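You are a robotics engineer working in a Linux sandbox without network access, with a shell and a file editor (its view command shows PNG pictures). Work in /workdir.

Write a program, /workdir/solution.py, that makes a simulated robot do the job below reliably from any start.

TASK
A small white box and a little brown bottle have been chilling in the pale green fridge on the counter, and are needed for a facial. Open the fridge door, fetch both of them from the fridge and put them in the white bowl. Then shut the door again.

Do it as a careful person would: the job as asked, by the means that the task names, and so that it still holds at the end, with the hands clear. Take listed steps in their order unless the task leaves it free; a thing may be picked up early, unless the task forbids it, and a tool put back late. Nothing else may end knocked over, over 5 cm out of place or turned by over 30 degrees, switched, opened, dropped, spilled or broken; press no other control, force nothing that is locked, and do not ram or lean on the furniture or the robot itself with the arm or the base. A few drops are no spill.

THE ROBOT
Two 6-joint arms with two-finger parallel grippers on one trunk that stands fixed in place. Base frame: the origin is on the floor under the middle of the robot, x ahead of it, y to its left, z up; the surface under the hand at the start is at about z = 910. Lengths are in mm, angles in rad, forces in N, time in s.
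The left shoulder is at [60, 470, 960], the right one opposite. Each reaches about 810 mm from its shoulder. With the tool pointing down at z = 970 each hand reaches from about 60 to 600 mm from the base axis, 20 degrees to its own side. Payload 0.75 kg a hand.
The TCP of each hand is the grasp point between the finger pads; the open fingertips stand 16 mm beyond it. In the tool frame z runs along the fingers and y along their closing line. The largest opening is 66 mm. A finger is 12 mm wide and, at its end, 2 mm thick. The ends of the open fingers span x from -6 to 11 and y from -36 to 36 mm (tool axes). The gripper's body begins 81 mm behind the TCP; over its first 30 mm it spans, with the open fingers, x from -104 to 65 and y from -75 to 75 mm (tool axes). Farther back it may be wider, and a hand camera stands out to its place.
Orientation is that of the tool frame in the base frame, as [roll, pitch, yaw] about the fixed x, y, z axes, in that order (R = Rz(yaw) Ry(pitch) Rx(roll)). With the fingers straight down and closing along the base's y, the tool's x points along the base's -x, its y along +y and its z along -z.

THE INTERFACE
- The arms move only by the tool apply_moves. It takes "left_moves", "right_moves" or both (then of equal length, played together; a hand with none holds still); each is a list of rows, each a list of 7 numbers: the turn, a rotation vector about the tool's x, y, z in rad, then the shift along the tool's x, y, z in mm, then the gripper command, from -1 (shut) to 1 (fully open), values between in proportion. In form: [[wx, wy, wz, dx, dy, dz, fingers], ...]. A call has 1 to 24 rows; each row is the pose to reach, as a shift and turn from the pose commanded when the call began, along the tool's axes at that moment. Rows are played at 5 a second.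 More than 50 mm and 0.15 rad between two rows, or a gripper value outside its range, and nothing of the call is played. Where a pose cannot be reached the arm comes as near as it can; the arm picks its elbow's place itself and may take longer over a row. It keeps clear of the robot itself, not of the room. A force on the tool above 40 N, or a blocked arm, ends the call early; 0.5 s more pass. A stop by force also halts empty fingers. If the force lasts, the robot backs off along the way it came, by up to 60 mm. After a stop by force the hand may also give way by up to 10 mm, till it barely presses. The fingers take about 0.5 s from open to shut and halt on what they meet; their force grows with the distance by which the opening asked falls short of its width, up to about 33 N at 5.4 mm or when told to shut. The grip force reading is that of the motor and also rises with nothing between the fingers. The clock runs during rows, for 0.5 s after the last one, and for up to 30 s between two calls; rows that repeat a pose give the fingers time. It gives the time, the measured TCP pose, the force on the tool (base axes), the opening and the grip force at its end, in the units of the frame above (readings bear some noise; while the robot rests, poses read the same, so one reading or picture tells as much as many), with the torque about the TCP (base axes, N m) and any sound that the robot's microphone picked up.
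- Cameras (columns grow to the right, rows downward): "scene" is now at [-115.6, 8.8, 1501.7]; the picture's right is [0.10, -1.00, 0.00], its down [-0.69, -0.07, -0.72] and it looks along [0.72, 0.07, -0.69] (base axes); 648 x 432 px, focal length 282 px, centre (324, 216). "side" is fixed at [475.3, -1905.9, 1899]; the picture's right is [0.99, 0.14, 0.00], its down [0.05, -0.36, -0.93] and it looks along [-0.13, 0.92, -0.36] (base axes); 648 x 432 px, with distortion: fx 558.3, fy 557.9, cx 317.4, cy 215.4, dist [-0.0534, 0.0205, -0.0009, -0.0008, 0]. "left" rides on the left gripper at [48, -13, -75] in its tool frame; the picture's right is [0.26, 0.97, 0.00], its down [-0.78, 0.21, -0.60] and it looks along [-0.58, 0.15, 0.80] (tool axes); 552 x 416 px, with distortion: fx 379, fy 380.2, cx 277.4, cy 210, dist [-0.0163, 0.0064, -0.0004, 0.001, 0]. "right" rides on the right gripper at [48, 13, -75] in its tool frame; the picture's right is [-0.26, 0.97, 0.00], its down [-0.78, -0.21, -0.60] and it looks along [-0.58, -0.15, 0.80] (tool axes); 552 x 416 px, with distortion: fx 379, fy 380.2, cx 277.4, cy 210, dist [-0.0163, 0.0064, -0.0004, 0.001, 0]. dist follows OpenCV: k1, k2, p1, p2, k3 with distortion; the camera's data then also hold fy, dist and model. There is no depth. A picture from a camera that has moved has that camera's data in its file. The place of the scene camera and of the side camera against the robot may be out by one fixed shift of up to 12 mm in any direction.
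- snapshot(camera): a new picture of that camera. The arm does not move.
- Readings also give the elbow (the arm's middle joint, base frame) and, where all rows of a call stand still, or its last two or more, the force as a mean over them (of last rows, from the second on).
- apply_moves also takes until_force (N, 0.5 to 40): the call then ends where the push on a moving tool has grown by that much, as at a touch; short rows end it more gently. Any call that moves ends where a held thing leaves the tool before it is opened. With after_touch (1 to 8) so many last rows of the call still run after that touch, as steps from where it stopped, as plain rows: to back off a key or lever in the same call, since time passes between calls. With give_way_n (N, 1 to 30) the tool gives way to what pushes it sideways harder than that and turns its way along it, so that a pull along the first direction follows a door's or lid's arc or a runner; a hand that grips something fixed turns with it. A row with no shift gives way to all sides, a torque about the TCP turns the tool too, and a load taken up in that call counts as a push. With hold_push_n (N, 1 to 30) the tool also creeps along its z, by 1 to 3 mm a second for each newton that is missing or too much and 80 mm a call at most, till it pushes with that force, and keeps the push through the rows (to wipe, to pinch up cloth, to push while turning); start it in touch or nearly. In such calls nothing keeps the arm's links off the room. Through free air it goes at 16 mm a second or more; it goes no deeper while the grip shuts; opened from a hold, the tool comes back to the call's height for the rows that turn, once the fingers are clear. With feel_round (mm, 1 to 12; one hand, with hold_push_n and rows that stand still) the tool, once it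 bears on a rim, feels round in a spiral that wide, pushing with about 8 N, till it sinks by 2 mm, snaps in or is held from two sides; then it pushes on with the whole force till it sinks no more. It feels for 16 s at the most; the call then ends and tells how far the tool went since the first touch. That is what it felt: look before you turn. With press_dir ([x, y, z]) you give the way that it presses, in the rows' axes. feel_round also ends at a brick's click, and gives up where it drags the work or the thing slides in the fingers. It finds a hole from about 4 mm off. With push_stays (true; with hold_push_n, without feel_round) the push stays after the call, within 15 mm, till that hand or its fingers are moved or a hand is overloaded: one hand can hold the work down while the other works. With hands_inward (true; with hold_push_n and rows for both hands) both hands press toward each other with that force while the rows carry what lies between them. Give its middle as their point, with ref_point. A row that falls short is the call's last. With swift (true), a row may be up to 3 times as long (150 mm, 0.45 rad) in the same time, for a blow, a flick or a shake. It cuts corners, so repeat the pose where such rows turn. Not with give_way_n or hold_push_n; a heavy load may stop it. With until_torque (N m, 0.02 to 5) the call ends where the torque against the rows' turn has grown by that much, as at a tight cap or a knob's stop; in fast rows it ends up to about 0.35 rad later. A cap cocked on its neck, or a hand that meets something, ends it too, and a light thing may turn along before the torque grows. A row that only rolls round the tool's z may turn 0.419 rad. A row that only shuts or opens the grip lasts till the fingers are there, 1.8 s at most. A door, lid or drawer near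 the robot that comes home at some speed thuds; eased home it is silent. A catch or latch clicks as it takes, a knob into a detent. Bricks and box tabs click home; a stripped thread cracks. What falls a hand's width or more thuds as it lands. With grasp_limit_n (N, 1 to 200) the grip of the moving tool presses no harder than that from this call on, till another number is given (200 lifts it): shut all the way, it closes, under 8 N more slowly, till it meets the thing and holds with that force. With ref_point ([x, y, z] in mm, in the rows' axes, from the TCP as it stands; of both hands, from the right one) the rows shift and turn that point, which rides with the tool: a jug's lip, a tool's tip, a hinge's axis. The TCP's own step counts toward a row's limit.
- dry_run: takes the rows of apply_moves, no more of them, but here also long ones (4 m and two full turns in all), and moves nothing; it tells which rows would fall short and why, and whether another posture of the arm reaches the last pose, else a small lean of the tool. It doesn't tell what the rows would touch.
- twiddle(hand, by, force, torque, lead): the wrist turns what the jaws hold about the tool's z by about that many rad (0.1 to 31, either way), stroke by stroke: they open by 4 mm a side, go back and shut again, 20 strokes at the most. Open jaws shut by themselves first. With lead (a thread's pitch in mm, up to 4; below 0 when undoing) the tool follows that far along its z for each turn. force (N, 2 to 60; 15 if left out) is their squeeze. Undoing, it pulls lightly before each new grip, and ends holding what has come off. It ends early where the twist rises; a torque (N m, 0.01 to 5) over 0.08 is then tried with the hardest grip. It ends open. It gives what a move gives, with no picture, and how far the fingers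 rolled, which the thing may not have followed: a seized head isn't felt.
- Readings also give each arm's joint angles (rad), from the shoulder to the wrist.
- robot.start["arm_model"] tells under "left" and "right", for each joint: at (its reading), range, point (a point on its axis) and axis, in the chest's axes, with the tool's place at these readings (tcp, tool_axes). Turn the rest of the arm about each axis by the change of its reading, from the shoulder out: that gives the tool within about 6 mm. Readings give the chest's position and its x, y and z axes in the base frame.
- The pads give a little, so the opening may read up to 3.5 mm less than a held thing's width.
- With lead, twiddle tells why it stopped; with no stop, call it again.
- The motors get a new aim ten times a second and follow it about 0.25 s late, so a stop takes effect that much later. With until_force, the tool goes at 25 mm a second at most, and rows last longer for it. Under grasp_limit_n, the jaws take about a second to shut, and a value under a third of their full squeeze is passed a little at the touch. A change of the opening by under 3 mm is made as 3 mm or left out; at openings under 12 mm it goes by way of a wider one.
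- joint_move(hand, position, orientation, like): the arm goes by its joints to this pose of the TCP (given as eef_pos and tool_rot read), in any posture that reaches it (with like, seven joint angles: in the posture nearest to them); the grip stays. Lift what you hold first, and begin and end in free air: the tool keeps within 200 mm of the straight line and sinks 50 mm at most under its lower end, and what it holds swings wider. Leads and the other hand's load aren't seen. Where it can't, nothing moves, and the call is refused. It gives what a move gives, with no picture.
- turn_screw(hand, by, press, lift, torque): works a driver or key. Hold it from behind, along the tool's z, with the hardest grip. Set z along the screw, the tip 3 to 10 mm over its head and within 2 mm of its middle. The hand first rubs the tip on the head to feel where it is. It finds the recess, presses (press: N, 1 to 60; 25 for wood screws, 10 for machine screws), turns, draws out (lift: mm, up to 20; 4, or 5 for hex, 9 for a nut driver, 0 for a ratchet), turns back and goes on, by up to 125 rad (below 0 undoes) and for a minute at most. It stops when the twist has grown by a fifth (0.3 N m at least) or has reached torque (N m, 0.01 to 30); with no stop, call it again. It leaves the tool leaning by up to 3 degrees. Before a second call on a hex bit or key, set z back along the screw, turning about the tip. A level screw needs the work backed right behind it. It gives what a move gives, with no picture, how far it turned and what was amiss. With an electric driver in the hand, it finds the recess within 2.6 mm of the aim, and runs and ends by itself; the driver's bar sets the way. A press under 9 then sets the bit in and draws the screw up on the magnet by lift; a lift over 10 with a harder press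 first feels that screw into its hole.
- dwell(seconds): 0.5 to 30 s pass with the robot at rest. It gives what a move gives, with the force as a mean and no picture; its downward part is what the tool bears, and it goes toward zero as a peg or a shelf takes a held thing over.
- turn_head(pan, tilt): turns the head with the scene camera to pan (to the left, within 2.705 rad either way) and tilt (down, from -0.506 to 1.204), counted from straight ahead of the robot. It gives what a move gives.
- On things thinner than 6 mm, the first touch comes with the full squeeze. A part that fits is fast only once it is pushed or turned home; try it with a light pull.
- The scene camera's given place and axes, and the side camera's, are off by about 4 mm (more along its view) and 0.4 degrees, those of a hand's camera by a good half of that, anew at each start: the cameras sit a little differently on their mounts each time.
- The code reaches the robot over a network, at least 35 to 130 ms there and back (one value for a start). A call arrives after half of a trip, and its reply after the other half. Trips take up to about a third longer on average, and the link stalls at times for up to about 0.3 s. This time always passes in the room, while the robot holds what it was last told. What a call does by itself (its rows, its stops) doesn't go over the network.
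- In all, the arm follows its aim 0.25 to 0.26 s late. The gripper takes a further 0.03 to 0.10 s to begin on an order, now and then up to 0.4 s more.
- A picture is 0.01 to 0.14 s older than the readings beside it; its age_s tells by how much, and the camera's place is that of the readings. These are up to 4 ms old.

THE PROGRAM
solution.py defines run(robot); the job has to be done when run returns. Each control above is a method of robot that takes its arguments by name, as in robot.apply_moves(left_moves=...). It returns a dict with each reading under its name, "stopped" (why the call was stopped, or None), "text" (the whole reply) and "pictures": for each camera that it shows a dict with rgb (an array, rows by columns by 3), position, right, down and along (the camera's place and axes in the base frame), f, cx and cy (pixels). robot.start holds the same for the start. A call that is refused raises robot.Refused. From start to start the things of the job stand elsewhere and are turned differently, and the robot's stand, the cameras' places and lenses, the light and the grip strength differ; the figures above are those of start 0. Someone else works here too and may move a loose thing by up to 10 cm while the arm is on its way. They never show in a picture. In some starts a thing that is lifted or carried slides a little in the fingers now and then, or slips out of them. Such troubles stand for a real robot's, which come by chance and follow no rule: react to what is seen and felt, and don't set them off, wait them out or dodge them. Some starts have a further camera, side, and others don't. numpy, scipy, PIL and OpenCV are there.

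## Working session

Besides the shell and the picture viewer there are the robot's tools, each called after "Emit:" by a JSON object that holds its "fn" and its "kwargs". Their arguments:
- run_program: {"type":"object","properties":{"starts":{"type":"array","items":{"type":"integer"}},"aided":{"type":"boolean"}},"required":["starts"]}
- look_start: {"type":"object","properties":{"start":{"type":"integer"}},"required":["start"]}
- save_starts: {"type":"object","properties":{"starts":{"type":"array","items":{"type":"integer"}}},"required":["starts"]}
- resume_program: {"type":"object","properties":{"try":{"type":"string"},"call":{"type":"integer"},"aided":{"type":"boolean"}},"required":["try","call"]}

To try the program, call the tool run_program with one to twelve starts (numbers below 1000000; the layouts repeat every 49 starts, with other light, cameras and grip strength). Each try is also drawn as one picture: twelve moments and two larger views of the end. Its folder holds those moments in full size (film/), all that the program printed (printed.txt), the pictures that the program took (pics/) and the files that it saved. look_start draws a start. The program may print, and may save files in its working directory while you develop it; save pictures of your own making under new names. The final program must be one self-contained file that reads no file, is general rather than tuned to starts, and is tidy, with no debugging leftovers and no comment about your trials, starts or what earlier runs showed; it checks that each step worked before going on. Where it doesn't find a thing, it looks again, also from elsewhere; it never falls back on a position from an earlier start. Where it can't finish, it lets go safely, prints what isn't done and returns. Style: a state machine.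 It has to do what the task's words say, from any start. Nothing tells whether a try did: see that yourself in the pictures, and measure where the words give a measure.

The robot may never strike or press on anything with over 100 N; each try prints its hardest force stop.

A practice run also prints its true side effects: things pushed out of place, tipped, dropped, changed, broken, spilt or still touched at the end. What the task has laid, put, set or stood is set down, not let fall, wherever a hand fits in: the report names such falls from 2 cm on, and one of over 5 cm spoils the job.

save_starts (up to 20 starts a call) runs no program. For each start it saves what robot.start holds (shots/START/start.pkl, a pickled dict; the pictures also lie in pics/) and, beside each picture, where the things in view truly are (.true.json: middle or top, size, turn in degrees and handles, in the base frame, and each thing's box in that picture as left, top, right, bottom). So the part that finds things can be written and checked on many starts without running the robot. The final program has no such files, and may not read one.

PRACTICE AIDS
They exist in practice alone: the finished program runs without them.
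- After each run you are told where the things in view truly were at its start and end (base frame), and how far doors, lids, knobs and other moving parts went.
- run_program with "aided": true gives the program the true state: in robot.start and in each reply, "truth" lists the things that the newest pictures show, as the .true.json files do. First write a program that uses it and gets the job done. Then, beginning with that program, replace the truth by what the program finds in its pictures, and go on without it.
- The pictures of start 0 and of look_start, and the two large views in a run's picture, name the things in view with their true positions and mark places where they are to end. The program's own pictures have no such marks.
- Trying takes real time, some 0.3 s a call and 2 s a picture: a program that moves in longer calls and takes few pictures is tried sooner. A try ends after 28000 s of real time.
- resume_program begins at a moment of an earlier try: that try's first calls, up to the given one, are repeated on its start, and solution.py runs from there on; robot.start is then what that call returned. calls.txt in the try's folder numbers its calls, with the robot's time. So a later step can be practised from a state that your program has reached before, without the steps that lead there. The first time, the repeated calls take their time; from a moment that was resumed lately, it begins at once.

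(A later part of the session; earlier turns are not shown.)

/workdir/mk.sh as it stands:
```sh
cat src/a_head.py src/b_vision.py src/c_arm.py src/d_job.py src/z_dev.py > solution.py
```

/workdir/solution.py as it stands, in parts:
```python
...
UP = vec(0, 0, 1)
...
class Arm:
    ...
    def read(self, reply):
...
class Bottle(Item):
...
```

```bash
cd /workdir && cat src/d_job.py | sed -n 1,420p
```

```text
# ---------------------------------------------------------------- room for the hand

FRIDGE_BLOCKS = [((-140, 110, 0), (140, 135, 310)), ((-140, -135, 0), (140, -110, 310)),
                 ((-140, -135, 0), (140, 135, FRIDGE_FLOOR)), ((-140, -135, 285), (140, 135, 310)),
                 ((-130, -110, 186), (140, 110, 194)), ((110, -135, 0), (140, 135, 310))]
HAND_BODY = np.concatenate([grid((-20, 20), span(75, 15), (-81, -96, -111)), cuboid((40, -30, -88), (65, 30, -68)),
                            grid(np.linspace(-104, -50, 7), span(22, 22), (-90, -81)), cuboid((-111, -22, -116), (-75, 22, -96)),
                            lathe([(35, -130), (35, -165), (35, -200)], 8)])


def finger_points(opening):
    return np.array([(x * a, y * (opening / 2 + b), z) for x in (-1, 1) for y in (-1, 1)
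                     for a, b, z in ((6, 2, 16), (14, 9, 0), (21, 16, -16), (28, 22, -32), (25, 28, -60))])


def gap_to_block(points, low, high):
    beyond = np.maximum(np.subtract(low, points), np.subtract(points, high))
    return (np.linalg.norm(np.maximum(beyond, 0), axis=1) + np.minimum(beyond.max(1), 0)).min()


def gap_to_column(points, radius, low, high):
    beyond = np.c_[np.linalg.norm(points[:, :2], axis=1) - radius, np.maximum(low - points[:, 2], points[:, 2] - high)]
    return (np.linalg.norm(np.maximum(beyond, 0), axis=1) + np.minimum(beyond.max(1), 0)).min()


def height_over_bowl(points):
    """How far points, given from the bowl's foot, could sink before one meets the bowl or the counter."""
    surface = np.interp(np.linalg.norm(points[:, :2], axis=1), (42, 50, 60, 67, 73, 80), (BOWL_FLOOR, 14, 31, BOWL_HEIGHT, BOWL_HEIGHT, 0))
    return (points[:, 2] - surface).min()


# ---------------------------------------------------------------- the two things to fetch

class Item:
    """A thing to fetch. It is taken near its top, by fingers that lean toward its foot; lying, it may be taken by either end."""

    def __init__(self):
        self.pose = self.way_out = None
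        self.inside, self.in_bowl = True, False
        self.false_leads = []

    @property
    def lying(self):
        return self.pose.lean > 45

    @property
    def astray(self):
        """Whether it has been moved and is neither in the bowl nor seen in the fridge."""
        return bool(self.way_out) and not self.in_bowl and not (self.pose and self.inside)

    @property
    def opening(self):
        return WIDE if self.pose is None else min(WIDE, self.snug_opening + 6 * self.lying)

    def grip_pose(self, pose, around, lean, roll):
        if self.lying:
            rot = turn(pose.rot[:, 2], roll) @ tool(bearing(-pose.rot[:, 2]) + around, 90 - lean)
            return pose.at(UP * self.grip_height * (1 if abs(around) < 90 else -1)) - rot[:, 2] * (5 + abs(roll) / 5), rot
        rot = pose.rot @ tool(around, lean, 180)
        return pose.at(UP * self.grip_height) + rot[:, 2] * self.depth(lean), rot

    def misfit(self, around):
        """What speaks against coming from this side."""
        if not self.lying:
            return self.misfit_standing(around)
        aslant = abs((around + 90) % 180 - 90)
        return 0.15 * aslant + 100 * (aslant > 30) + self.misfit_head_down * (abs(around) > 90)

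    def is_held(self, width):
        return self.widths[0] < width < self.widths[1]

    def is_held_too_low(self, width):
        return False

    def untried(self, spots, lying):
        """Those of the spots where it hasn't been sought in vain."""
        for lead in self.false_leads:
            if (lead.lean > 45) == lying:
                spots = spots[np.linalg.norm(spots - lead.pos, axis=1) > 40]
        return spots


class Bottle(Item):
    name, hull, in_hand = 'bottle', FLASK, BOTTLE
    radius, half_width, half_height, off_middle = 15, 14.5, 46.5, 25
    grip_height, snug_opening, squeeze, widths = 20.5, 46, 15, (5, 32)
    misfit_head_down, rolls = 20, (0, -15, 15)

    def depth(self, lean):
        """Steep fingers stop short, so that they hold the collar and not the sloping shoulder."""
        return 3 - 0.4 * max(0, lean - 35)

    def is_held_too_low(self, width):
        """The fingers are then on the shoulder, which they would squeeze out."""
        return not self.lying and 17 < width < self.widths[1]

    def model(self, inside, lying, from_foot=False):
        return BOTTLE_FROM_FOOT if from_foot else BOTTLE

    def least_share(self):
        return 0.33 if self.lying else 0.42

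    def has_colour(self, cool, red):
        return red > 0.22

    def headings(self, step):
        return [0]

    def headings_in_hand(self, width, around):
        return [0]

    def misfit_standing(self, around):
        return 0


class Box(Item):
    name, hull, in_hand = 'box', CARTON, [('white', LID), ('paper', CARTON), ('blue', LABEL)]
    radius, half_width, half_height, off_middle = 22, 16.5, 52.5, 17.5
    grip_height, snug_opening, squeeze, widths = 25.5, WIDE, 8, (26, 51)
    misfit_head_down, rolls = 0, (0,)

    def depth(self, lean):
        return 6

    def model(self, inside, lying, from_foot=False):
        faces = [('white' if inside else 'pale', CARTON)]
        return faces + [('blue', LABEL)] if inside and not lying else faces

    def least_share(self):
        return 0.42 if self.inside else 0.65

    def has_colour(self, cool, red):
        return (cool > 0.25) & (red < -0.08)

    def headings(self, step):
        return span(48, step)

    def headings_in_hand(self, width, around):
        return [0, 7] if width < 39 else span(16, 8) - around

    def misfit_standing(self, around):
        return 0.05 * abs((around + 45) % 90 - 45)


# ---------------------------------------------------------------- the job

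AJAR, HANDOVER, DOOR_OPEN = 8.0, 28.0, 95.0
BEAR_DOWN = 1.8
HEAD_POSES = ((0.12, 0.7), (-0.05, 0.62), (0.35, 0.8), (0.12, 0.5))
WAITING = vec(280, 300, 1200), tool(-5, 30, 180)
LYING = [spin(a) @ turn((0, 1, 0), 90) for a in range(0, 360, 15)]


class Job:
    """The states are the methods from `survey` on; each returns the name of the next one."""

    def __init__(self, robot):
        self.robot = robot
        self.left, self.right = Arm(robot, 'left'), Arm(robot, 'right')
        self.items = [Bottle(), Box()]
        self.item = self.plan = self.held = self.beside_bottle = None
        self.fridge = self.bowl = self.bowl_at_first = self.before = None
        self.bowl_shift = self.item_shift = self.bowl_slid = vec(0, 0, 0)
        self.askew = LEVEL
        self.angle = 0.0
        self.on_handle, self.lifted = None, False
        self.fetching = self.pulling = self.door_is_shut = True
        self.tries = Counter()

    # -- looking with the head

    def overview(self):
        view = View(self.robot.snapshot(camera='scene')['pictures']['scene'])
        for link in self.left.links() + self.right.links():
            view.hide_black(link)
        return view

    def overviews(self):
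        """The usual picture, then others with the head turned elsewhere."""
        yield self.overview()
        for pan, tilt in HEAD_POSES[1:]:
            self.robot.turn_head(pan=pan, tilt=tilt)
            view = self.overview()
            self.robot.turn_head(pan=HEAD_POSES[0][0], tilt=HEAD_POSES[0][1])
            yield view

    def see_bowl(self, view, reach=130):
        """Find the bowl. Where it is partly hidden, a fit from its last place may be truer than a fresh search."""
        guess = self.bowl or Pose(vec(420, 230, COUNTER))
        finds = [find_on_counter(view, BOWL, guess, distance, 0) for distance in (reach, 0)]
        bowl, share, score = max(finds, key=lambda found: found[1] * (found[2] > 0.3))
        log('   see_bowl', bowl.pos, 'q%.2f s%.2f' % (share, score))
        if share > 0.6 and score > 0.3:
            self.bowl = bowl
        return self.bowl is bowl

    def fit_cabinet(self, view, *angles):
        """The fridge's pose and the share of its outline that agrees, leaving out the door at these angles."""
        view = view.copy()
        for angle in angles:
            view.hide(door_pose(self.fridge, angle).at(DOOR[0][1]))
        fridge, share, score = find_on_counter(view, CABINET if min(angles) > 50 else CABINET[:1], self.fridge, 50, 20)
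        log('   see_cabinet', fridge.pos, round(fridge.yaw, 1), 'q%.2f s%.2f' % (share, score))
        return fridge, share if score > 0.17 else 0

    def see_cabinet(self, view):
        fridge, share = self.fit_cabinet(view, self.angle)
        if share > (0.33 if self.angle > 50 else 0.55):
            self.fridge = fridge
        return self.fridge is fridge

    def see_door(self):
        """Measure the door's angle; the hands have to be away from it. The hinge is taken to have stayed, unless it plainly hasn't."""
        for view in self.overviews():
            guess = door_pose(self.fridge, self.angle)
            rough, _ = search(view, DOOR, guess.pos[None], [spin(a) @ guess.rot for a in span(45, 1)], spacing=4)
            door, share = fit(view, DOOR, rough, (1.5, 1.5, 0.7), (0.2, 0.2, 3), (5, 4, 3, 2.5))
            moved, moved_share, _ = find_on_counter(view, DOOR, guess, 35, 30)
            log('   see_door', door.pos, round(door.yaw, 1), 'q%.2f' % share, 'free', moved.pos, round(moved.yaw, 1), 'q%.2f' % moved_share)
            if moved_share > max(share + 0.12, 0.35):
                door, share, self.angle = moved, moved_share, moved.yaw - self.fridge.yaw
                self.see_cabinet(view)
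                self.fridge = Pose(door.pos - self.fridge.rot @ HINGE, self.fridge.rot)
            if share > 0.35:
                self.angle = door.yaw - self.fridge.yaw
                self.see_bowl(view)
                return
        raise Trouble("I can't see the door")

    def see_in_fridge(self, view, item):
        spots = item.untried(self.fridge.at(grid(np.arange(-132, 80, 4), span(96, 3), [FRIDGE_FLOOR + item.half_height])), False)
        model = item.model(True, False)
        pose, score = search(view, model, spots, [self.fridge.rot], gap=1.5, spacing=2.5)
        log('   see_in_fridge', item.name, pose.pos, 's%.2f' % score)
        item.pose, item.inside = fit(view, model, pose, (5, 5, 0.5), (0.1, 0.1, 0.1), (2, 1.5))[0] if score > 0.28 else None, True

    def see_anywhere(self, view, item, gap, shift=0):
        """Ways in which the item may be standing or lying, on the counter or the fridge's floor: merit, pose, and whether inside.

        A lying item's head may be hidden, so every other search goes by its foot.
        """
        by_foot = self.tries['search'] % 2
        view.hide(self.bowl.at(BOWL[0][1]) + shift, int(gap))
        for other in self.items:
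            if other is not item and other.pose:
                view.hide(other.pose.at(other.hull) + shift, int(gap))
        counter = grid(np.arange(220, 700, 4), np.arange(-320, self.bowl.pos[1] + 160, 4), [COUNTER])
        local = self.fridge.local(counter)
        counter = counter[(np.abs(local[:, :2]) > (150, 145)).any(1) & (local[:, 0] > COUNTER_EDGE - 20) & (local[:, 0] < 0)]
        floor = self.fridge.at(grid(np.arange(-136, 80, 4), span(96, 4), [FRIDGE_FLOOR]))
        leads = []
        for inside, surface in ((False, counter), (True, floor)):
            for lying, height, turns in ((True, item.half_width, LYING), (False, item.half_height, [spin(a) for a in item.headings(15)])):
                spots, model = item.untried(surface + UP * height, lying) + shift, item.model(inside, lying, lying and by_foot)
                spots = spots[view.shows(spots)]
                if len(spots):
                    pose, score = search(view, model, spots, turns, gap, 2 * gap)
                    share = fit(view, model, pose, (6, 6, 4), (4, 4, 6), (1.5 * gap, gap, max(1.5, gap / 2)))[1]
                    log('   see_anywhere', item.name, inside, lying, len(spots), pose.pos, pose.rot[:, 2], 's%.2f q%.2f' % (score, share))
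                    poses = [pose]
                    if lying and item.hull is FLASK:
                        near = spots[np.linalg.norm(spots - pose.pos, axis=1) < 50]
                        end_for_end = [spin(180 + a) @ pose.rot for a in span(45, 15)]
                        poses.append(search(view, model, near, end_for_end, gap, 2 * gap)[0])
                    leads += [(min(share, 2 * score) + 0.05 * lying, pose.moved(-shift), inside) for pose in poses]
        return sorted((lead for lead in leads if lead[0] > 0.55), key=lambda lead: -lead[0])

    # -- the door

    def bowl_in_way(self):
        """How far the bowl reaches into the door's sweep."""
        from_hinge = self.fridge.local(self.bowl.pos) - HINGE
        return DOOR_SWEEP + BOWL_RADIUS + 2 - np.hypot(*from_hinge[:2]) if from_hinge[0] < 20 else 0

    @property
    def outward(self):
        """The way to pull the shut door: a little toward the handle's side, so that the fridge doesn't turn."""
        return spin(-12) @ -self.fridge.rot[:, 0]

    def handle(self, angle):
        door = door_pose(self.fridge, angle)
        return Pose(door.at(BAR), door.rot)

    def door_grip(self, arm, angle):
        """The hand's pose on the handle at this angle of the door.

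        To pull, the left hand comes from the side and has a finger behind the bar, which would slip out of a straight pinch;
        it holds low, so that the fridge doesn't tip. To push, it comes from the front and higher up, clear of the filled bowl.
        """
        if arm is self.right:
            heading, pitch = next((pair for pair in ((20, 20), (25, 15), (30, 12), (35, 8))
                                   if arm.stretch(self.handle(0).pos, tool(*pair)) < 577), (40, 5))
            rot, up, depth = tool(heading + (85 - heading) * angle / DOOR_OPEN, pitch + (38 - pitch) * min(1, angle / 40)), -5, -1
        elif self.pulling:
            rot, up, depth = tool(self.fridge.yaw - 58 + 0.65 * angle, 30 + 0.18 * angle), -24, 3
        else:
            rot, up, depth = tool(self.fridge.yaw - 8 + 0.7 * angle, 15), 10, -1
        return self.handle(angle).pos + arm.shift + UP * up + rot[:, 2] * depth, rot

    def sight_handle(self, arm):
        """Learn where the handle is in this arm's readings: how far off from a distance, then how far aside and up from close by.

        A faint outline is believed once two looks agree on it.
        """
        handle, earlier = self.handle(self.angle), None
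        from_side = arm is self.left and self.pulling
        rot = self.door_grip(arm, self.angle)[1]
        ahead, level_view = unit(flat(rot[:, 2])), tool(bearing(rot[:, 2]), 36)
        for back in (230, 200, 170, 140):
            spot = handle.pos + flat(arm.shift) - ahead * back + UP * 10
            log('   far look', back, 'leeway %.0f' % arm.leeway(spot, level_view))
            if arm.leeway(spot, level_view) < 0 and back > 140:
                continue
            arm.move(spot, level_view, step=45, opening=WIDE, rest=1)
            seen, plain = find_handle(arm.look(), handle.moved(flat(arm.shift)), 32, 60, from_side)
            log('   handle far', seen.pos - handle.pos, 'q%.2f' % plain)
            if plain > 1 or plain > 0.6 and earlier and np.linalg.norm(seen.pos - earlier.pos) < 15:
                arm.shift, enough = flat(seen.pos - handle.pos), min(0.92, plain - 0.1)
                break
            earlier = seen
        else:
            raise Trouble("I can't see the handle")
        for back, reach in ((100, 36), (60, 12)):
            pos, rot = self.door_grip(arm, self.angle)
            arm.move(pos - rot[:, 2] * back, rot, rest=1)
            arm.settle()
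            view, guess = arm.look(), handle.moved(arm.shift)
            seen, plain = find_handle(view, guess, 0, reach, from_side)
            if plain > enough:
                aside = np.cross(UP, unit(flat(seen.pos - view.pos)))
                arm.shift = flat(arm.shift) + aside * (aside @ (seen.pos - guess.pos)) + UP * np.clip(0.8 * (seen.pos - handle.pos)[2], -15, 15)
            log('   handle near', seen.pos - handle.pos, 'q%.2f' % plain, 'shift', arm.shift)

    def take_handle(self, arm):
        """Grip the handle, and fit the hand's arc to where the fingers have come to rest."""
        fresh = self.on_handle is not arm
        if not fresh and arm.opening == 0:
            return self.check_handle(arm)
        if fresh:
            self.leave_handle()
            arm.park()
            self.sight_handle(arm)
            pos, rot = self.door_grip(arm, self.angle)
            from_side = arm is self.left and self.pulling
            pos = pos - self.handle(self.angle).rot[:, 0] * 2.5 * from_side
            arm.move(pos - rot[:, 2] * 25, step=20, opening=27 if from_side else 30, rest=1)
            arm.settle()
            self.on_handle = arm
            arm.try_follow([(pos, rot)], step=12)
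        arm.grip(0, grasp_limit_n=200)
        self.check_handle(arm)
        axes = self.handle(self.angle).rot
        miss = flat(arm.pos - self.door_grip(arm, self.angle)[0]) @ axes
        if not fresh:
            self.angle -= np.degrees(miss[0] / BAR[1])
        arm.shift, arm.lead = arm.shift + axes @ (miss * (fresh, 1, 0)), UP * arm.lead[2]
        log('   anchor', miss, 'shift', arm.shift, 'angle %.1f' % self.angle)

    def check_handle(self, arm):
        if not 5 < arm.width < 16:
            raise Trouble('the handle is not between the fingers')

    def leave_handle(self):
        arm, self.on_handle = self.on_handle, None
        if arm:
            arm.relax()
            arm.grip(32)
            clear = arm.goal - arm.goal_rot[:, 2] * 90 + UP * 20
            out = flat(clear - arm.shoulder)
            drawn_in = clear - unit(out) * max(0, np.linalg.norm(out) - 470) + UP * 50
            arm.try_follow([(pos, arm.goal_rot) for pos in (arm.goal - arm.goal_rot[:, 2] * 35, clear, drawn_in)], step=20)
            arm.park()

    def soft_way(self, arm):
        """The part of a pull on the shut door that lies across the arm, where the arm is a soft spring."""
        across = unit(np.cross(UP, arm.pos - arm.shoulder))
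        return across * (across @ self.outward)

    def draw_steadily(self, arm):
        """Raise the pull on the handle till the door comes, and bear down a little so that the fridge's feet hold.

        The arm is stiff along its length and soft across it, so each of the two parts of the pull is raised in its own way.
        """
        start, out = arm.pos.copy(), -self.fridge.rot[:, 0]
        pos, rot = self.door_grip(arm, self.angle)
        inward = unit(flat(arm.shoulder - pos))
        across = np.cross(inward, UP)
        draw, swivel = 2.0, 0.0
        for k in range(23):
            dip = np.clip(0.3 * (k - 3), 0, BEAR_DOWN)
            arm.try_follow([arm.swivelled(pos + inward * draw, rot, swivel, dip)])
            log('   advance %.1f R %.1f T %.1f draw %.1f swivel %.1f' % ((arm.pos - start) @ out, -arm.force @ inward, -arm.force @ across, draw, swivel))
            if (arm.pos - start) @ out > 10 + abs(swivel):
                break
            pull, wish = -arm.force @ inward, min(20 + 1.4 * k, np.sqrt(max(0, 36 ** 2 - (arm.force @ across) ** 2 - arm.force[2] ** 2)))
            draw += -1.5 if arm.stopped else np.clip((wish - pull) / 6, -1.5, 2.5)
            if pull > wish - 9:
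                swivel += 0.45 * self.soft_way(arm) @ across
        for angle, part in ((4, 0.5), (6, 0.2)):
            arm.try_follow([arm.swivelled(*self.door_grip(arm, angle), swivel * part, dip * part)], step=8)

    def tug(self, arm):
        """Give the handle a short, brisk pull, which the fridge's own mass resists."""
        pos, rot = self.door_grip(arm, self.angle)
        pulls = (0, 32 + 4 * self.tries['catch'])
        arm.try_follow([arm.swivelled(pos + self.outward * pull, rot, 0, BEAR_DOWN) for pull in pulls], step=48)

    def unlatch(self, arm):
        """Pull the door off its catch, and see that the fridge itself has stayed put."""
        start = arm.pos.copy()
        before, share_before = self.fit_cabinet(self.overview(), 0, AJAR)
        (self.tug if self.tries['catch'] else self.draw_steadily)(arm)
        self.tries['catch'] += 1
        arm.try_follow([self.door_grip(arm, AJAR)], step=8)
        self.check_handle(arm)
        view = self.overview()
        after, share_after = self.fit_cabinet(view, 0, AJAR)
        self.see_bowl(view)
        self.angle = AJAR
```

```bash
cd /workdir && cat src/d_job.py | sed -n 420,700p
```

```text
        self.angle = AJAR
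        slid = min(share_before, share_after) > 0.45 and np.linalg.norm(after.pos - before.pos) > 10
        log('   slid %.1f' % np.linalg.norm(after.pos - before.pos), 'came %.1f' % ((start - arm.pos) @ self.fridge.rot[:, 0]))
        if slid or (start - arm.pos) @ self.fridge.rot[:, 0] < 15:
            self.swing(arm, 0)
            raise Trouble('the door sticks')

    def swing(self, arm, angle):
        while abs(angle - self.angle) > 0.1:
            end = self.angle + np.clip(angle - self.angle, -32, 32)
            arm.follow([self.door_grip(arm, a) for a in np.linspace(self.angle, end, 9)[1:]], step=25)
            self.angle = end
            self.check_handle(arm)

    def press_home(self, arm):
        """Ease the door on till its catch clicks, or till something holds the hand back."""
        soft = self.soft_way(arm)
        for k in range(13):
            if arm.heard_click or np.linalg.norm(flat(arm.pos - arm.goal)) > 32:
                break
            pos, rot = self.door_grip(arm, max(4.5 - 1.2 * k, -5))
            if not arm.try_follow([(pos - soft * 5 * max(0, k - 2), rot)]):
                break
        self.angle = 0.0

    # -- the items

    def wanted(self):
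        return [item for item in self.items if self.fetching and not item.in_bowl and self.tries[item.name] < 7]

    def filled(self):
        return any(item.in_bowl for item in self.items)

    def holding(self):
        return self.item is not None and self.left.opening == 0 and self.item.is_held(self.left.width)

    def room(self, pos, rot, item):
        """How far the left hand at this pose stays from everything but the item and what it rests on."""
        fingers = Pose(pos, rot).at(finger_points(item.opening))
        fingers[:, 2] += 14 * item.lying * (fingers[:, 2] < item.pose.pos[2] + 5)
        points = np.r_[fingers, Pose(pos, rot).at(HAND_BODY)]
        local = self.fridge.local(points)
        gaps = [gap_to_block(local, *block) for block in FRIDGE_BLOCKS]
        gaps += [gap_to_block(door_pose(self.fridge, self.angle).local(points), (0, 0, 0), (26, 267, 310)),
                 gap_to_column(self.bowl.local(points), BOWL_RADIUS, 0, BOWL_HEIGHT), points[:, 2].min() - COUNTER]
        gaps += [gap_to_column(other.pose.local(points), other.radius, -other.half_height, other.half_height)
                 for other in self.items if other is not item and other.pose]
        return min(gaps)

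    def plan_grip(self, item):
        """The best way to take the item: its merit, the margin it leaves, and the fingers' way round it, lean and roll about it."""
        def rated(around, lean, roll):
            pos, rot = item.grip_pose(item.pose, around, lean, roll)
            offsets = (0,) if item.inside else (0, -rot[:, 2] * 40, UP * 120)
            reach = min(self.left.leeway(pos + self.item_shift + offset, rot) for offset in offsets)
            if reach < -10:
                return -100, -100
            room = min(self.room(pos - rot[:, 2] * back, rot, item) + back / 20 for back in (0, 20, 40, 70))
            margin = min(reach, 16, room if item.inside else room - 8)
            over_counter = BOWL_FLOOR + item.half_height + item.grip_height + (HAND_BODY @ tool(0, lean, 180)[2]).min()
            cramped = 1.5 * max(0, 3 - margin) + 0.4 * max(0, 22 - over_counter)
            return margin - cramped - item.misfit(around) - 0.03 * abs(lean - 20) - 0.3 * abs(roll), margin

        sides = [around for around in range(-180, 180, 5) if item.misfit(around) < 99]
        leans = np.r_[np.arange(7.5, 35, 2.5), np.arange(35, 76, 5)]
        return max((*rated(*way), *way) for way in grid(sides, leans, item.rolls if item.lying else [0]))

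    def bowl_hems_in(self, item):
        """Whether the item is close beside the bowl, on the fridge's side, and the bowl is empty and can yield."""
        apart = flat(self.bowl.pos - item.pose.pos)
        beside = not item.inside and 0.5 * np.linalg.norm(apart) < apart @ self.fridge.rot[:, 1] < 150
        return beside and not self.filled() and not self.tries['make_room'] and self.bowl_in_way() > -90

    def over_bowl(self, lean):
        """The hand's axes over the bowl, and the level way in which its fingers point."""
        heading = bearing(self.bowl.pos - self.left.shoulder) + 25
        return tool(heading, lean, 180), spin(heading)[:, 0]

    def spot_bowl(self, view):
        """Learn from the left hand's picture where the bowl is in that hand's readings, and how the hand is askew.

        Past a held item only a short arc of the rim shows; an unexpected tilt of it needs better evidence.
        """
        arm, rim = self.left, self.bowl.moved(UP * BOWL_HEIGHT)
        seen, share = find_near(view, RIM, rim.moved(self.bowl_shift), 45)
        unexpected = self.holding() and Pose(seen.pos, self.askew.T @ seen.rot).lean > 3.5
        if share < (0.8 if unexpected else 0.6):
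            return None
        self.bowl_shift, self.askew = arm.pos + (seen.pos - arm.pos) @ seen.rot - rim.pos, seen.rot
        log('   spot_bowl', self.bowl_shift, Rotation.from_matrix(seen.rot).as_rotvec() * 57.3, 'q%.2f' % share)
        return seen

    def look_at(self, target, pitch, distance):
        arm = self.left
        rot = tool(bearing(target - arm.shoulder) + 25, pitch, 180)
        arm.move(arm.vantage(target + self.bowl_shift, rot, distance), rot, step=45, opening=WIDE, rest=1)
        return arm.look()

    def sight_item(self, view, guess, inside, reach):
        """The item's pose in a picture from the left hand, and the share of its outline that agrees."""
        item, lying = self.item, guess.lean > 45
        model = item.model(inside, lying, unit(guess.pos - view.pos) @ guess.rot[:, 2] > 0.6)
        turns = [spin(a) for a in (0, -12, 12)] if lying else [LEVEL]
        return find_near(view, model, guess, reach, turns, 10 if lying or item.hull is CARTON else 0.1)

    def sight_bowl(self):
        """Look into the bowl with the empty hand. Gives the picture and the rim's pose in it."""
        arm = self.left
        rot, ahead = self.over_bowl(25)
        for back, up in ((45, 160), (70, 200), (20, 240)):
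            arm.move(self.bowl.pos + self.bowl_shift - ahead * back + UP * up, rot, step=40, opening=WIDE, rest=1)
            self.see_bowl(self.overview())
            view = arm.look()
            rim = self.spot_bowl(view)
            if rim:
                return view, rim
        raise Trouble("the hand's camera doesn't show the bowl")

    def slide_bowl(self, way, distance):
        """Slide the bowl with the shut fingers: from within while it is empty, else from outside. Leaves off if it is moved meanwhile."""
        arm, origin = self.left, self.bowl.pos
        rot = tool(bearing(way) % 180 - 90, 85)
        arm.park()
        for height in (230, 290):
            arm.move(arm.vantage(origin + UP * BOWL_HEIGHT, rot, height), rot, step=45, opening=WIDE, rest=1)
            if self.spot_bowl(arm.look()):
                break
        else:
            raise Trouble("the hand's camera doesn't show the bowl")
        start = origin + self.bowl_shift + UP * BOWL_HEIGHT + way * (-92 if self.filled() else 42)
        arm.follow([(start + UP * 100, rot), (start + UP * 35, rot)], opening=0, rest=1)
        still_there = self.see_bowl(self.overview()) and np.linalg.norm(self.bowl.pos - origin) < 12
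        if still_there:
            arm.move(start, step=20, rest=1)
            arm.settle()
            arm.lead = arm.lead + UP * 8
            rest = distance
            for _ in range(4):
                arm.move(arm.goal + way * rest, step=6, rest=1)
                seen = self.see_bowl(self.overview())
                rest = distance - (self.bowl.pos - origin) @ way
                if not (seen and 2.5 < rest < 35):
                    break
        arm.follow([(arm.goal - way * 15, rot), (arm.goal - way * 15 + UP * 120, rot)], step=25)
        arm.park()
        if not any(self.see_bowl(view) for view in self.overviews()):
            raise Trouble("I can't see the bowl")
        if still_there:
            went = self.bowl.pos - origin
            pushed = way * np.clip(went @ way, 0, distance)
            self.bowl_slid = self.bowl_slid + (went if np.linalg.norm(went - pushed) < 30 else pushed)
            log('   bowl slid', self.bowl_slid)

    def bowl_out_of_place(self):
        """Whether the bowl has been slid too far to be left so. There is less leeway once it has also moved otherwise."""
        moved_otherwise = np.linalg.norm(self.bowl.pos - self.bowl_slid - self.bowl_at_first) > 15
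        return np.linalg.norm(self.bowl_slid) > (22 if moved_otherwise else 43)

    def see_in_bowl(self, item):
        """See whether the item is in the bowl, and whether the bottle lies across the bowl's floor."""
        view, rim = self.sight_bowl()
        colours = view.colour[view.silhouette(rim.at(RIM[0][1] * (0.94, 0.94, 1))) > view.hidden]
        r, g, b = (colours - np.median(colours, axis=0)).T
        log('   marks', item.name, item.has_colour(b - r, r - g).sum())
        item.in_bowl = item.has_colour(b - r, r - g).sum() > 150
        if item.in_bowl and item.hull is FLASK:
            floor = Pose(rim.at(UP * (BOWL_FLOOR - BOWL_HEIGHT)), rim.rot)
            _, standing = search(view, BOTTLE, floor.at(grid(span(36, 3), span(36, 3), [item.half_height])), [rim.rot], 5, 10)
            pose, lying = search(view, BOTTLE, floor.at(grid(span(9, 3), span(9, 3), [16])), [rim.rot @ rot for rot in LYING], 5, 10)
            log('   in bowl: standing %.2f lying %.2f' % (standing, lying), pose.rot[:, 2])
            self.beside_bottle = unit(np.cross(UP, pose.rot[:, 2])) if lying > max(standing + 0.05, 0.25) else None

    def free_spot(self, item, yaw):
        """Where the item is to stand, from the bowl's middle: the first in the far half, the second in the near half or beside a lying bottle.

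        The box gets a face toward the middle, since a corner would catch on the bottle.
        """
        ahead = self.over_bowl(0)[1]
        if self.beside_bottle is None:
            aslant = (yaw - bearing(ahead) + 45) % 90 - 45
            return spin(aslant) @ ahead * item.off_middle * (-1 if self.filled() else 1)
        return self.beside_bottle * (29 if self.beside_bottle @ ahead < 0 else -29)

    def carry(self, poses, step):
        """Like following the poses, but on after a slide in the fingers, or a stop by the friction that a stretched arm reads as force."""
        arm = self.left
        for pose in poses:
            for _ in range(12 if arm.stretch(arm.pos, arm.rot) > 570 else 3):
                arrived = arm.try_follow([pose], step=step)
                if not self.item.is_held(arm.width):
                    raise Trouble(f'the {self.item.name} slipped out of the fingers')
                if arrived:
                    break
            else:
                raise Trouble(f'the left arm was held up: {arm.stopped or "out of reach"}')

    def see_held(self, view):
        """The held item's pose in the hand's axes. It may have slid or swung in the fingers, but more likely hasn't."""
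        arm, item, (around, lean) = self.left, self.item, self.plan
        hand = Pose(arm.pos, arm.rot)
        last = Pose(hand.at(self.held.pos), arm.rot @ self.held.rot)

        def doubt(pose):
            return 0.003 * (Pose(pose.pos, last.rot.T @ pose.rot).lean + np.linalg.norm(pose.pos - last.pos))

        model = [(name, part - UP * item.grip_height) for name, part in item.in_hand]
        turns = [arm.rot @ tool(0, lean + a, 180).T @ spin(b) for a in sorted(span(70, 7), key=abs) if -25 < lean + a < 95
                 for b in item.headings_in_hand(arm.width, around)]
        between_pads = hand.at(grid(np.arange(-18, 28, 3), span(3, 3), np.arange(-18, 28, 3)))
        seen, share = best_fit(view, model, between_pads, turns, 9, 4, (4, 4, 4), doubt)
        log('   held', arm.rot.T @ (seen.pos - arm.pos), Rotation.from_matrix(tool(0, lean, 180) @ arm.rot.T @ seen.rot).as_euler('zyx', degrees=True), 'q%.2f' % share)
        head_down = item.hull is FLASK and item.lying and abs(around) > 90
        if share < 0.38 or head_down:
            seen = last
        view.hide(seen.at(item.hull - UP * item.grip_height), 12)
        self.held = Pose(hand.local(seen.pos), arm.rot.T @ seen.rot)
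        return Pose(self.held.at(-UP * item.grip_height), self.held.rot)

    def plan_rest(self, held):
        """How to rest the held item in the bowl, as upright as the hand has room for.

        Gives the fingers' lean, the hand's place and the item's pose, both from the bowl's foot.
        """
        item, plans = self.item, []
        hand = np.r_[finger_points(self.left.width), HAND_BODY]
        for lean in np.arange(13, 80, 1.5):
            rot = self.askew.T @ self.over_bowl(lean)[0]
            pose = Pose(vec(0, 0, 0), rot @ held.rot)
            pose = pose.moved(self.free_spot(item, pose.yaw) * np.clip(1.3 - pose.lean / 30, 0, 1))
            pose = pose.moved(-UP * height_over_bowl(pose.at(item.hull)))
            pos = pose.pos - rot @ held.pos
            plans.append((min(height_over_bowl(Pose(pos, rot).at(hand)), 6) - 0.2 * pose.lean, lean, pos, pose))
        log('   rest', *[(round(p[0], 1), p[1], p[2], round(p[3].lean)) for p in [max(plans, key=lambda plan: plan[0])]])
        return max(plans, key=lambda plan: plan[0])[1:]

    def withdraw(self):
        """Back the left hand out the way it came, and up."""
        arm = self.left
        if arm.pos[2] < WAITING[0][2] - 40:
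            back = arm.goal - arm.goal_rot[:, 2] * 90
            if np.hypot(*arm.wrist(back, arm.goal_rot)[:2]) < 170:
                back = arm.goal
            arm.try_follow([(back + UP * 15, arm.goal_rot), (flat(back) + UP * max(back[2] + 15, COUNTER + 230), arm.goal_rot)])
        if np.linalg.norm(arm.pos - WAITING[0]) > 150:
            arm.try_follow([((arm.goal + WAITING[0] * 2) / 3, arm.goal_rot)], step=45)
        arm.travel(*WAITING)

    # -- states

    def survey(self):
        self.left.park()
        self.right.park()
        self.robot.turn_head(pan=HEAD_POSES[0][0], tilt=HEAD_POSES[0][1])
        for view in self.overviews():
            rough, _, _ = find_on_counter(view, SHUT_FRIDGE, Pose(vec(670, -50, COUNTER)), 260, 0)
            fridge, share, score = find_on_counter(view, SHUT_FRIDGE, rough, 28, 20)
            log('   fridge', fridge.pos, round(fridge.yaw, 1), 'q%.2f s%.2f' % (share, score))
            if share > 0.35 and self.see_bowl(view, 300):
                self.fridge, self.bowl_at_first = fridge, self.bowl.pos
                self.left.travel(*WAITING)
                self.sight_bowl()
                self.left.shift = self.item_shift = self.bowl_shift
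                self.withdraw()
                return 'clear_way'
        raise Trouble("I can't see the fridge and the bowl")

    def clear_way(self):
        """Slide the bowl out of the door's sweep, no farther than is needed."""
        for _ in range(5):
            log('   lack %.1f' % self.bowl_in_way())
            if self.bowl_in_way() <= (1 if self.door_is_shut else 8):
                return 'open_door' if self.wanted() else 'shut_door'
            self.slide_bowl(unit(flat(self.bowl.pos - self.fridge.at(HINGE))), self.bowl_in_way() + 3)
        raise Trouble("the bowl stays in the door's way")

    def open_door(self):
        """The left hand draws the door off its catch; the right one swings it wide and stays by the handle."""
        self.pulling = True
        if self.angle < 6:
            self.angle = 0.0
            self.take_handle(self.left)
```

```bash
cd /workdir && cat src/d_job.py | sed -n 700,962p; diff <(cat src/a_head.py src/b_vision.py src/c_arm.py src/d_job.py src/z_dev.py) solution.py
```

```text
            self.take_handle(self.left)
            self.unlatch(self.left)
        self.door_is_shut = False
        if self.bowl_in_way() > 8:
            raise Trouble("the bowl is in the door's way")
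        if self.angle < HANDOVER - 10:
            self.take_handle(self.left)
            self.swing(self.left, HANDOVER)
            self.leave_handle()
            self.see_door()
            if self.angle < HANDOVER - 10:
                raise Trouble('the door has not come along')
            return 'clear_way'
        if self.angle < DOOR_OPEN - 12:
            self.take_handle(self.right)
            self.swing(self.right, DOOR_OPEN)
            self.right.grip(26)
        return 'find_item'

    def find_item(self):
        """Choose what to fetch next. One item may hide or block the other, so they take turns after three attempts."""
        self.left.grip(max(self.left.opening, self.item.opening) if self.item else WIDE)
        self.withdraw()
        view = next((view for view in self.overviews() if self.see_bowl(view) and self.see_cabinet(view)), None)
        if not view:
            raise Trouble("I can't see the bowl and the open fridge")
        self.before = self.before or view
        if self.bowl_in_way() > 8 and not self.filled() and self.tries['bowl'] < 2:
            self.tries['bowl'] += 1
            return 'clear_way'
        wanted = self.wanted()
        if not wanted:
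            return 'give_up' if any(item.astray for item in self.items) else 'clear_way'
        for item in wanted:
            self.see_in_fridge(view, item)
        item = self.item = min(wanted, key=lambda item: self.tries[item.name] // 3)
        self.tries[item.name] += 1
        return 'pick' if item.pose else 'search'

    def search(self):
        """Look for an item that isn't standing in the fridge: in the bowl, from the head, then from close by."""
        item = self.item
        if item.way_out:
            self.see_in_bowl(item)
        if item.in_bowl:
            return 'find_item'
        self.withdraw()
        view = self.overview()
        view.hide_unchanged(self.before)
        leads = self.see_anywhere(view, item, 1.5)
        sill, front = self.fridge.at((-130, 0, FRIDGE_FLOOR)), self.fridge.at((-260, 20, 0))
        for target, pitch in ((sill, 15), (front, 35), ((front + self.bowl.pos) / 2, 35), (self.bowl.pos, 35)):
            leads = leads or self.see_anywhere(self.look_at(target, pitch, 340), item, 5, self.bowl_shift)
        if not leads:
            item.false_leads.clear()
            raise Trouble(f"I can't find the {item.name}")
        if len(leads) > 1:
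            _, pose, inside = leads[0]
            view = self.look_at(sill, 15, 340) if inside else self.look_at(pose.pos, 25, 320)
            leads = [(merit + self.sight_item(view, pose.moved(self.bowl_shift), inside, 50)[1], pose, inside) for merit, pose, inside in leads]
            log('   votes', *[x for m, p, i in leads for x in ('%.2f' % m, p.pos, p.rot[:, 2], i, '|')])
        _, item.pose, item.inside = max(leads, key=lambda lead: lead[0])
        self.withdraw()
        return 'pick'

    def pick(self):
        arm, item = self.left, self.item
        merit, margin, around, lean, roll = self.plan_grip(item)
        self.plan = around, lean
        guess = item.pose.moved(self.item_shift)
        pos, rot = item.grip_pose(guess, around, lean, roll)
        log('   plan', item.name, 'merit %.1f' % merit, around, lean, roll, 'room %.0f' % self.room(pos - self.item_shift, rot, item), 'stretch %.0f' % arm.stretch(pos, rot))
        if margin < -6 and self.bowl_hems_in(item):
            return 'make_room'
        item.false_leads.append(item.pose)
        if margin < -12:
            raise Trouble(f'the hand has no room to take the {item.name}')
        if np.abs(arm.joints(pos, rot) - arm.angles)[6] > 1.2:
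            arm.travel(WAITING[0] + vec(60, -60, -40), rot)
        lookout = pos - rot[:, 2] * 100 + rot[:, 0] * 20 * item.lying
        arm.follow([(pos - rot[:, 2] * 130 + UP * 30, rot), (lookout, rot)], step=45, opening=WIDE, rest=1)
        least = item.least_share()
        for reach, back, opening in ((45, 55, WIDE), (15, 25, item.opening), (10, 0, item.opening)):
            arm.settle()
            guess, share = self.sight_item(arm.look(), guess, item.inside, reach)
            log('   item', guess.pos - item.pose.pos, Rotation.from_matrix(guess.rot @ item.pose.rot.T).as_rotvec() * 57.3, 'q%.2f' % share)
            if share < least:
                raise Trouble(f"the {item.name} isn't where it seemed to be")
            least = min(least, 0.42)
            pos, turned = item.grip_pose(guess, around, lean, roll)
            rot = turned if item.lying else rot
            if item.lying and share < 0.7:
                guess = Pose(guess.pos, spin(bearing(guess.rot[:, 2]) - bearing(item.pose.rot[:, 2])) @ item.pose.rot)
            arm.move(pos - rot[:, 2] * back, rot, step=20, opening=opening, rest=1)
        item.false_leads.clear()
        if not item.lying:
            arm.settle(5 if arm.stretch(pos, rot) > 570 else 2.5)  # a stretched arm sags when it draws back
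            self.item_shift = guess.pos - item.pose.pos
        arm.grip(0, grasp_limit_n=item.squeeze)
        for _ in range(2):
            if item.is_held_too_low(arm.width):
                pos = pos + UP * 6
                arm.grip(item.opening)
                arm.follow([(pos - rot[:, 2] * 25 + UP * 15, rot), (pos, rot)], step=12, rest=1)
                arm.grip(0)
        if not item.inside and arm.width >= item.widths[1]:  # wedged aslant: draw it clear of the fridge
            pos = pos - self.fridge.rot[:, 0] * 30
            arm.try_follow([(pos, rot)], step=8, rest=2)
        if not item.is_held(arm.width):
            raise Trouble(f'the fingers missed the {item.name}')
        steps = ((0, 0), (30, 3), (42, 25), (70, 100)) if item.inside else ((0, 0), (30, 3), (120, 15))
        item.way_out = [(pos + UP * up - flat(rot[:, 2]) * back, rot) for up, back in steps]
        self.held, self.lifted = Pose(-UP * item.depth(lean), tool(0, lean, 180).T), False
        return 'lift'

    def make_room(self):
        """Slide the bowl a little along the counter, away from an item that has fallen beside it."""
        self.tries['make_room'] += 1
        self.slide_bowl(self.fridge.rot[:, 1], 40)
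        return 'find_item'

    def lift(self):
        if not self.lifted:
            self.carry(self.item.way_out[1:2], 15)
            self.left.settle(20, 1)
            self.lifted = True
        self.carry(self.item.way_out[2:], 15)
        return 'place'

    def place(self):
        arm, item = self.left, self.item
        clearance = UP * (115 if self.filled() else 80)
        if item.lying or not item.inside or self.tries['place']:
            self.withdraw()
        rot, ahead = self.over_bowl(self.plan[1])
        back = np.clip(self.fridge.local(self.bowl.pos)[0] - COUNTER_EDGE - 25, 40, 110)
        hover = self.bowl.pos + self.bowl_shift - ahead * back + UP * (item.half_height + item.grip_height) + clearance
        self.carry([(flat(arm.goal) + UP * hover[2], arm.goal_rot), (hover, rot)], 35)
        for _ in range(5):
            if not any(self.see_bowl(view) for view in self.overviews()):
                raise Trouble("I can't see the bowl")
            view = arm.look(False)
            held = self.see_held(view)
            view.hide_fingers(arm.pos, arm.rot, arm.width)
            if item.hull is FLASK:
                self.spot_bowl(view)
            lean, pos, at_rest = self.plan_rest(held)
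            rot, ahead = self.over_bowl(lean)
            target = self.bowl.pos + self.bowl_shift + pos
            if np.linalg.norm(flat(target - arm.goal)) < 20:
                break
            self.carry([(target - ahead * 8 + clearance, rot)], 25)
        else:
            raise Trouble("the bowl doesn't stay put")
        self.carry([(target - ahead * 3 + UP * 22, rot)], 15)
        arm.settle()
        if np.linalg.norm(arm.pos - arm.goal) > 20:
            self.carry([(target + clearance, rot)], 25)
            raise Trouble("the hand doesn't get to the bowl")
        self.carry([(target - UP * 3, rot)], 6)
        arm.grip(arm.width + 16)
        arm.move(arm.goal - rot[:, 2] * 35 + UP * 25, step=15)
        item.pose, item.inside = at_rest.moved(self.bowl.pos), False
        self.see_in_bowl(item)
        if not item.in_bowl:
            raise Trouble(f"I don't see the {item.name} in the bowl")
        return 'find_item'

    def put_back(self):
        """Set the item down where it was taken."""
        way_in = self.item.way_out[::-1]
        self.withdraw()
        self.left.travel(WAITING[0] + vec(60, -60, -40), way_in[0][1])
        self.carry(way_in, 15)
        return 'find_item'

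    def shut_door(self):
        """The right hand shuts the door; where the shut door is far for it, the left one does the last part."""
        self.left.park()
        arm, self.pulling = self.right, False
        if arm.stretch(self.handle(0).pos, tool(20, 20)) > 562:
            if self.angle > HANDOVER + 8:
                self.take_handle(arm)
                self.swing(arm, HANDOVER)
                self.leave_handle()
                self.see_door()
            arm = self.left
        arm.heard_click = False
        self.take_handle(arm)
        self.swing(arm, min(self.angle, 6))
        self.press_home(arm)
        self.leave_handle()
        self.see_door()
        log('   shut? click', arm.heard_click, 'angle %.1f' % self.angle)
        self.door_is_shut = arm.heard_click and self.angle < 6
        if not self.door_is_shut:
            self.tries['shut_door'] += 1
            raise Trouble('the door has not clicked shut')
        return 'return_bowl'

    def return_bowl(self):
        """Slide the bowl back if it had to go far for the door."""
        for _ in range(4):
            if self.bowl_out_of_place():
                self.slide_bowl(-unit(self.bowl_slid), np.linalg.norm(self.bowl_slid) - 8)
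        return 'finish'

    def regain_door(self):
        self.leave_handle()
        self.left.park()
        self.right.park()
        self.see_door()
        return 'return_bowl' if self.angle < 1.5 and not self.wanted() else 'clear_way'

    def give_up(self):
        arm = self.left
        self.leave_handle()
        if self.holding():
            arm.try_follow([(flat(arm.pos) + UP * (COUNTER + 10), arm.rot)], step=10, until_force=25)
            arm.grip(self.item.opening)
            self.withdraw()
        arm.park()
        self.right.park()
        return 'finish'

    def finish(self):
        undone = [f'the {item.name} is not in the bowl' for item in self.items if not item.in_bowl]
        if not self.door_is_shut:
            undone.append('the door may not be shut')
        if self.bowl_slid.any() and self.bowl_out_of_place():
            undone.append('the bowl is not back in its place')
        print('Not done: ' + '; '.join(undone) if undone else 'Both are in the bowl and the door is shut.')
        return None

    def after_trouble(self, state):
        """The state to go on with after this one has failed."""
        self.tries[state] += 1
        again = self.tries[state] < 4
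        if state == 'give_up':
            return 'finish'
        if state == 'survey':
            return 'survey' if self.tries[state] < 2 else 'give_up'
        if state in ('lift', 'place', 'put_back') and self.holding():
            return state if again else 'give_up' if state == 'put_back' else 'put_back'
        if state in ('search', 'pick', 'make_room', 'lift', 'place', 'put_back'):
            return 'find_item'
        if not again and self.wanted():
            self.fetching = False
            return 'regain_door'
        return 'regain_door' if again else 'give_up'


def run(robot):
    job = Job(robot)
    state = 'survey'
    while state:
        log('== ' + state)
        try:
            state = getattr(job, state)()
        except (Trouble, robot.Refused) as trouble:
            print(f'{state}: {trouble}')
            log('!! %s: %s' % (state, trouble))
            state = job.after_trouble(state)
1537a1538,1552
> 
> _J2 = Job
> class Job(_J2):
>     def survey(self):
>         with open('/workdir/runs/066_start3215/log.pkl','rb') as f:
>             while True:
>                 t,c,x=pickle.load(f)
>                 if 'find_item' in t and c=='scene': break
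>         self.before=View(x['pictures']['scene'])
>         self.fridge=Pose(vec(623.6,-35.8,910),spin(-1)); self.bowl=Pose(vec(327.3,259.5,910)); self.bowl_at_first=self.bowl.pos
>         self.bowl_shift=self.item_shift=self.left.shift=vec(-1.1,-10.1,-4.2); self.angle=95; self.door_is_shut=False
>         self.item=self.items[0]; self.item.way_out=[1]; self.tries['bottle']=1; self.tries['place']=1
>         return 'find_item'
>     def shut_door(self):
>         return 'finish'
```

```bash
cd /workdir && sh mk.sh && cat >> solution.py <<'EOF'

_gp = Bottle.grip_pose
def _low(self, pose, around, lean, roll):
    pos, rot = _gp(self, pose, around, lean, roll)
    return pos - UP * 7 * (not self.lying), rot
Bottle.grip_pose = _low
_J2 = Job
class Job(_J2):
    def find_item(self):
        if self.items[0].in_bowl: return 'finish'
        return _J2.find_item(self)
EOF
python3 -c "import ast;ast.parse(open('solution.py').read())"; cat /tmp/st4.py
```

```text
import glob,re,os,collections
rows=[]
for d in sorted(glob.glob('runs/0[3-6]*_start*')):
    f=d+'/log.txt'
    if not os.path.exists(f) or d[5:8] in ('036','044','045','046','047'): continue
    L=open(f).read().split('\n')
    for i,l in enumerate(L):
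        if l.startswith('   plan bottle'):
            w=None;slip='';ws=[]
            for m in L[i+1:]:
                if m.startswith('== find_item'): break
                if 'pick.grip l' in m: w=float(re.search(r' w ([\d.]+)',m).group(1))
                x=re.search(r'carry l .* w ([\d.]+)',m)
                if x: ws.append(float(x.group(1)))
                if m.startswith('!!') and 'slip' in m: slip=d[5:]
            if w and ws: rows.append((round(w),slip,round(ws[-1])))
            break
c=collections.defaultdict(list)
for w,s,e in rows: c[w].append((s,e))
for w in sorted(c): print(w,len(c[w]),[s for s,e in c[w] if s],sorted(e for s,e in c[w] if abs(e-w)>1))
```

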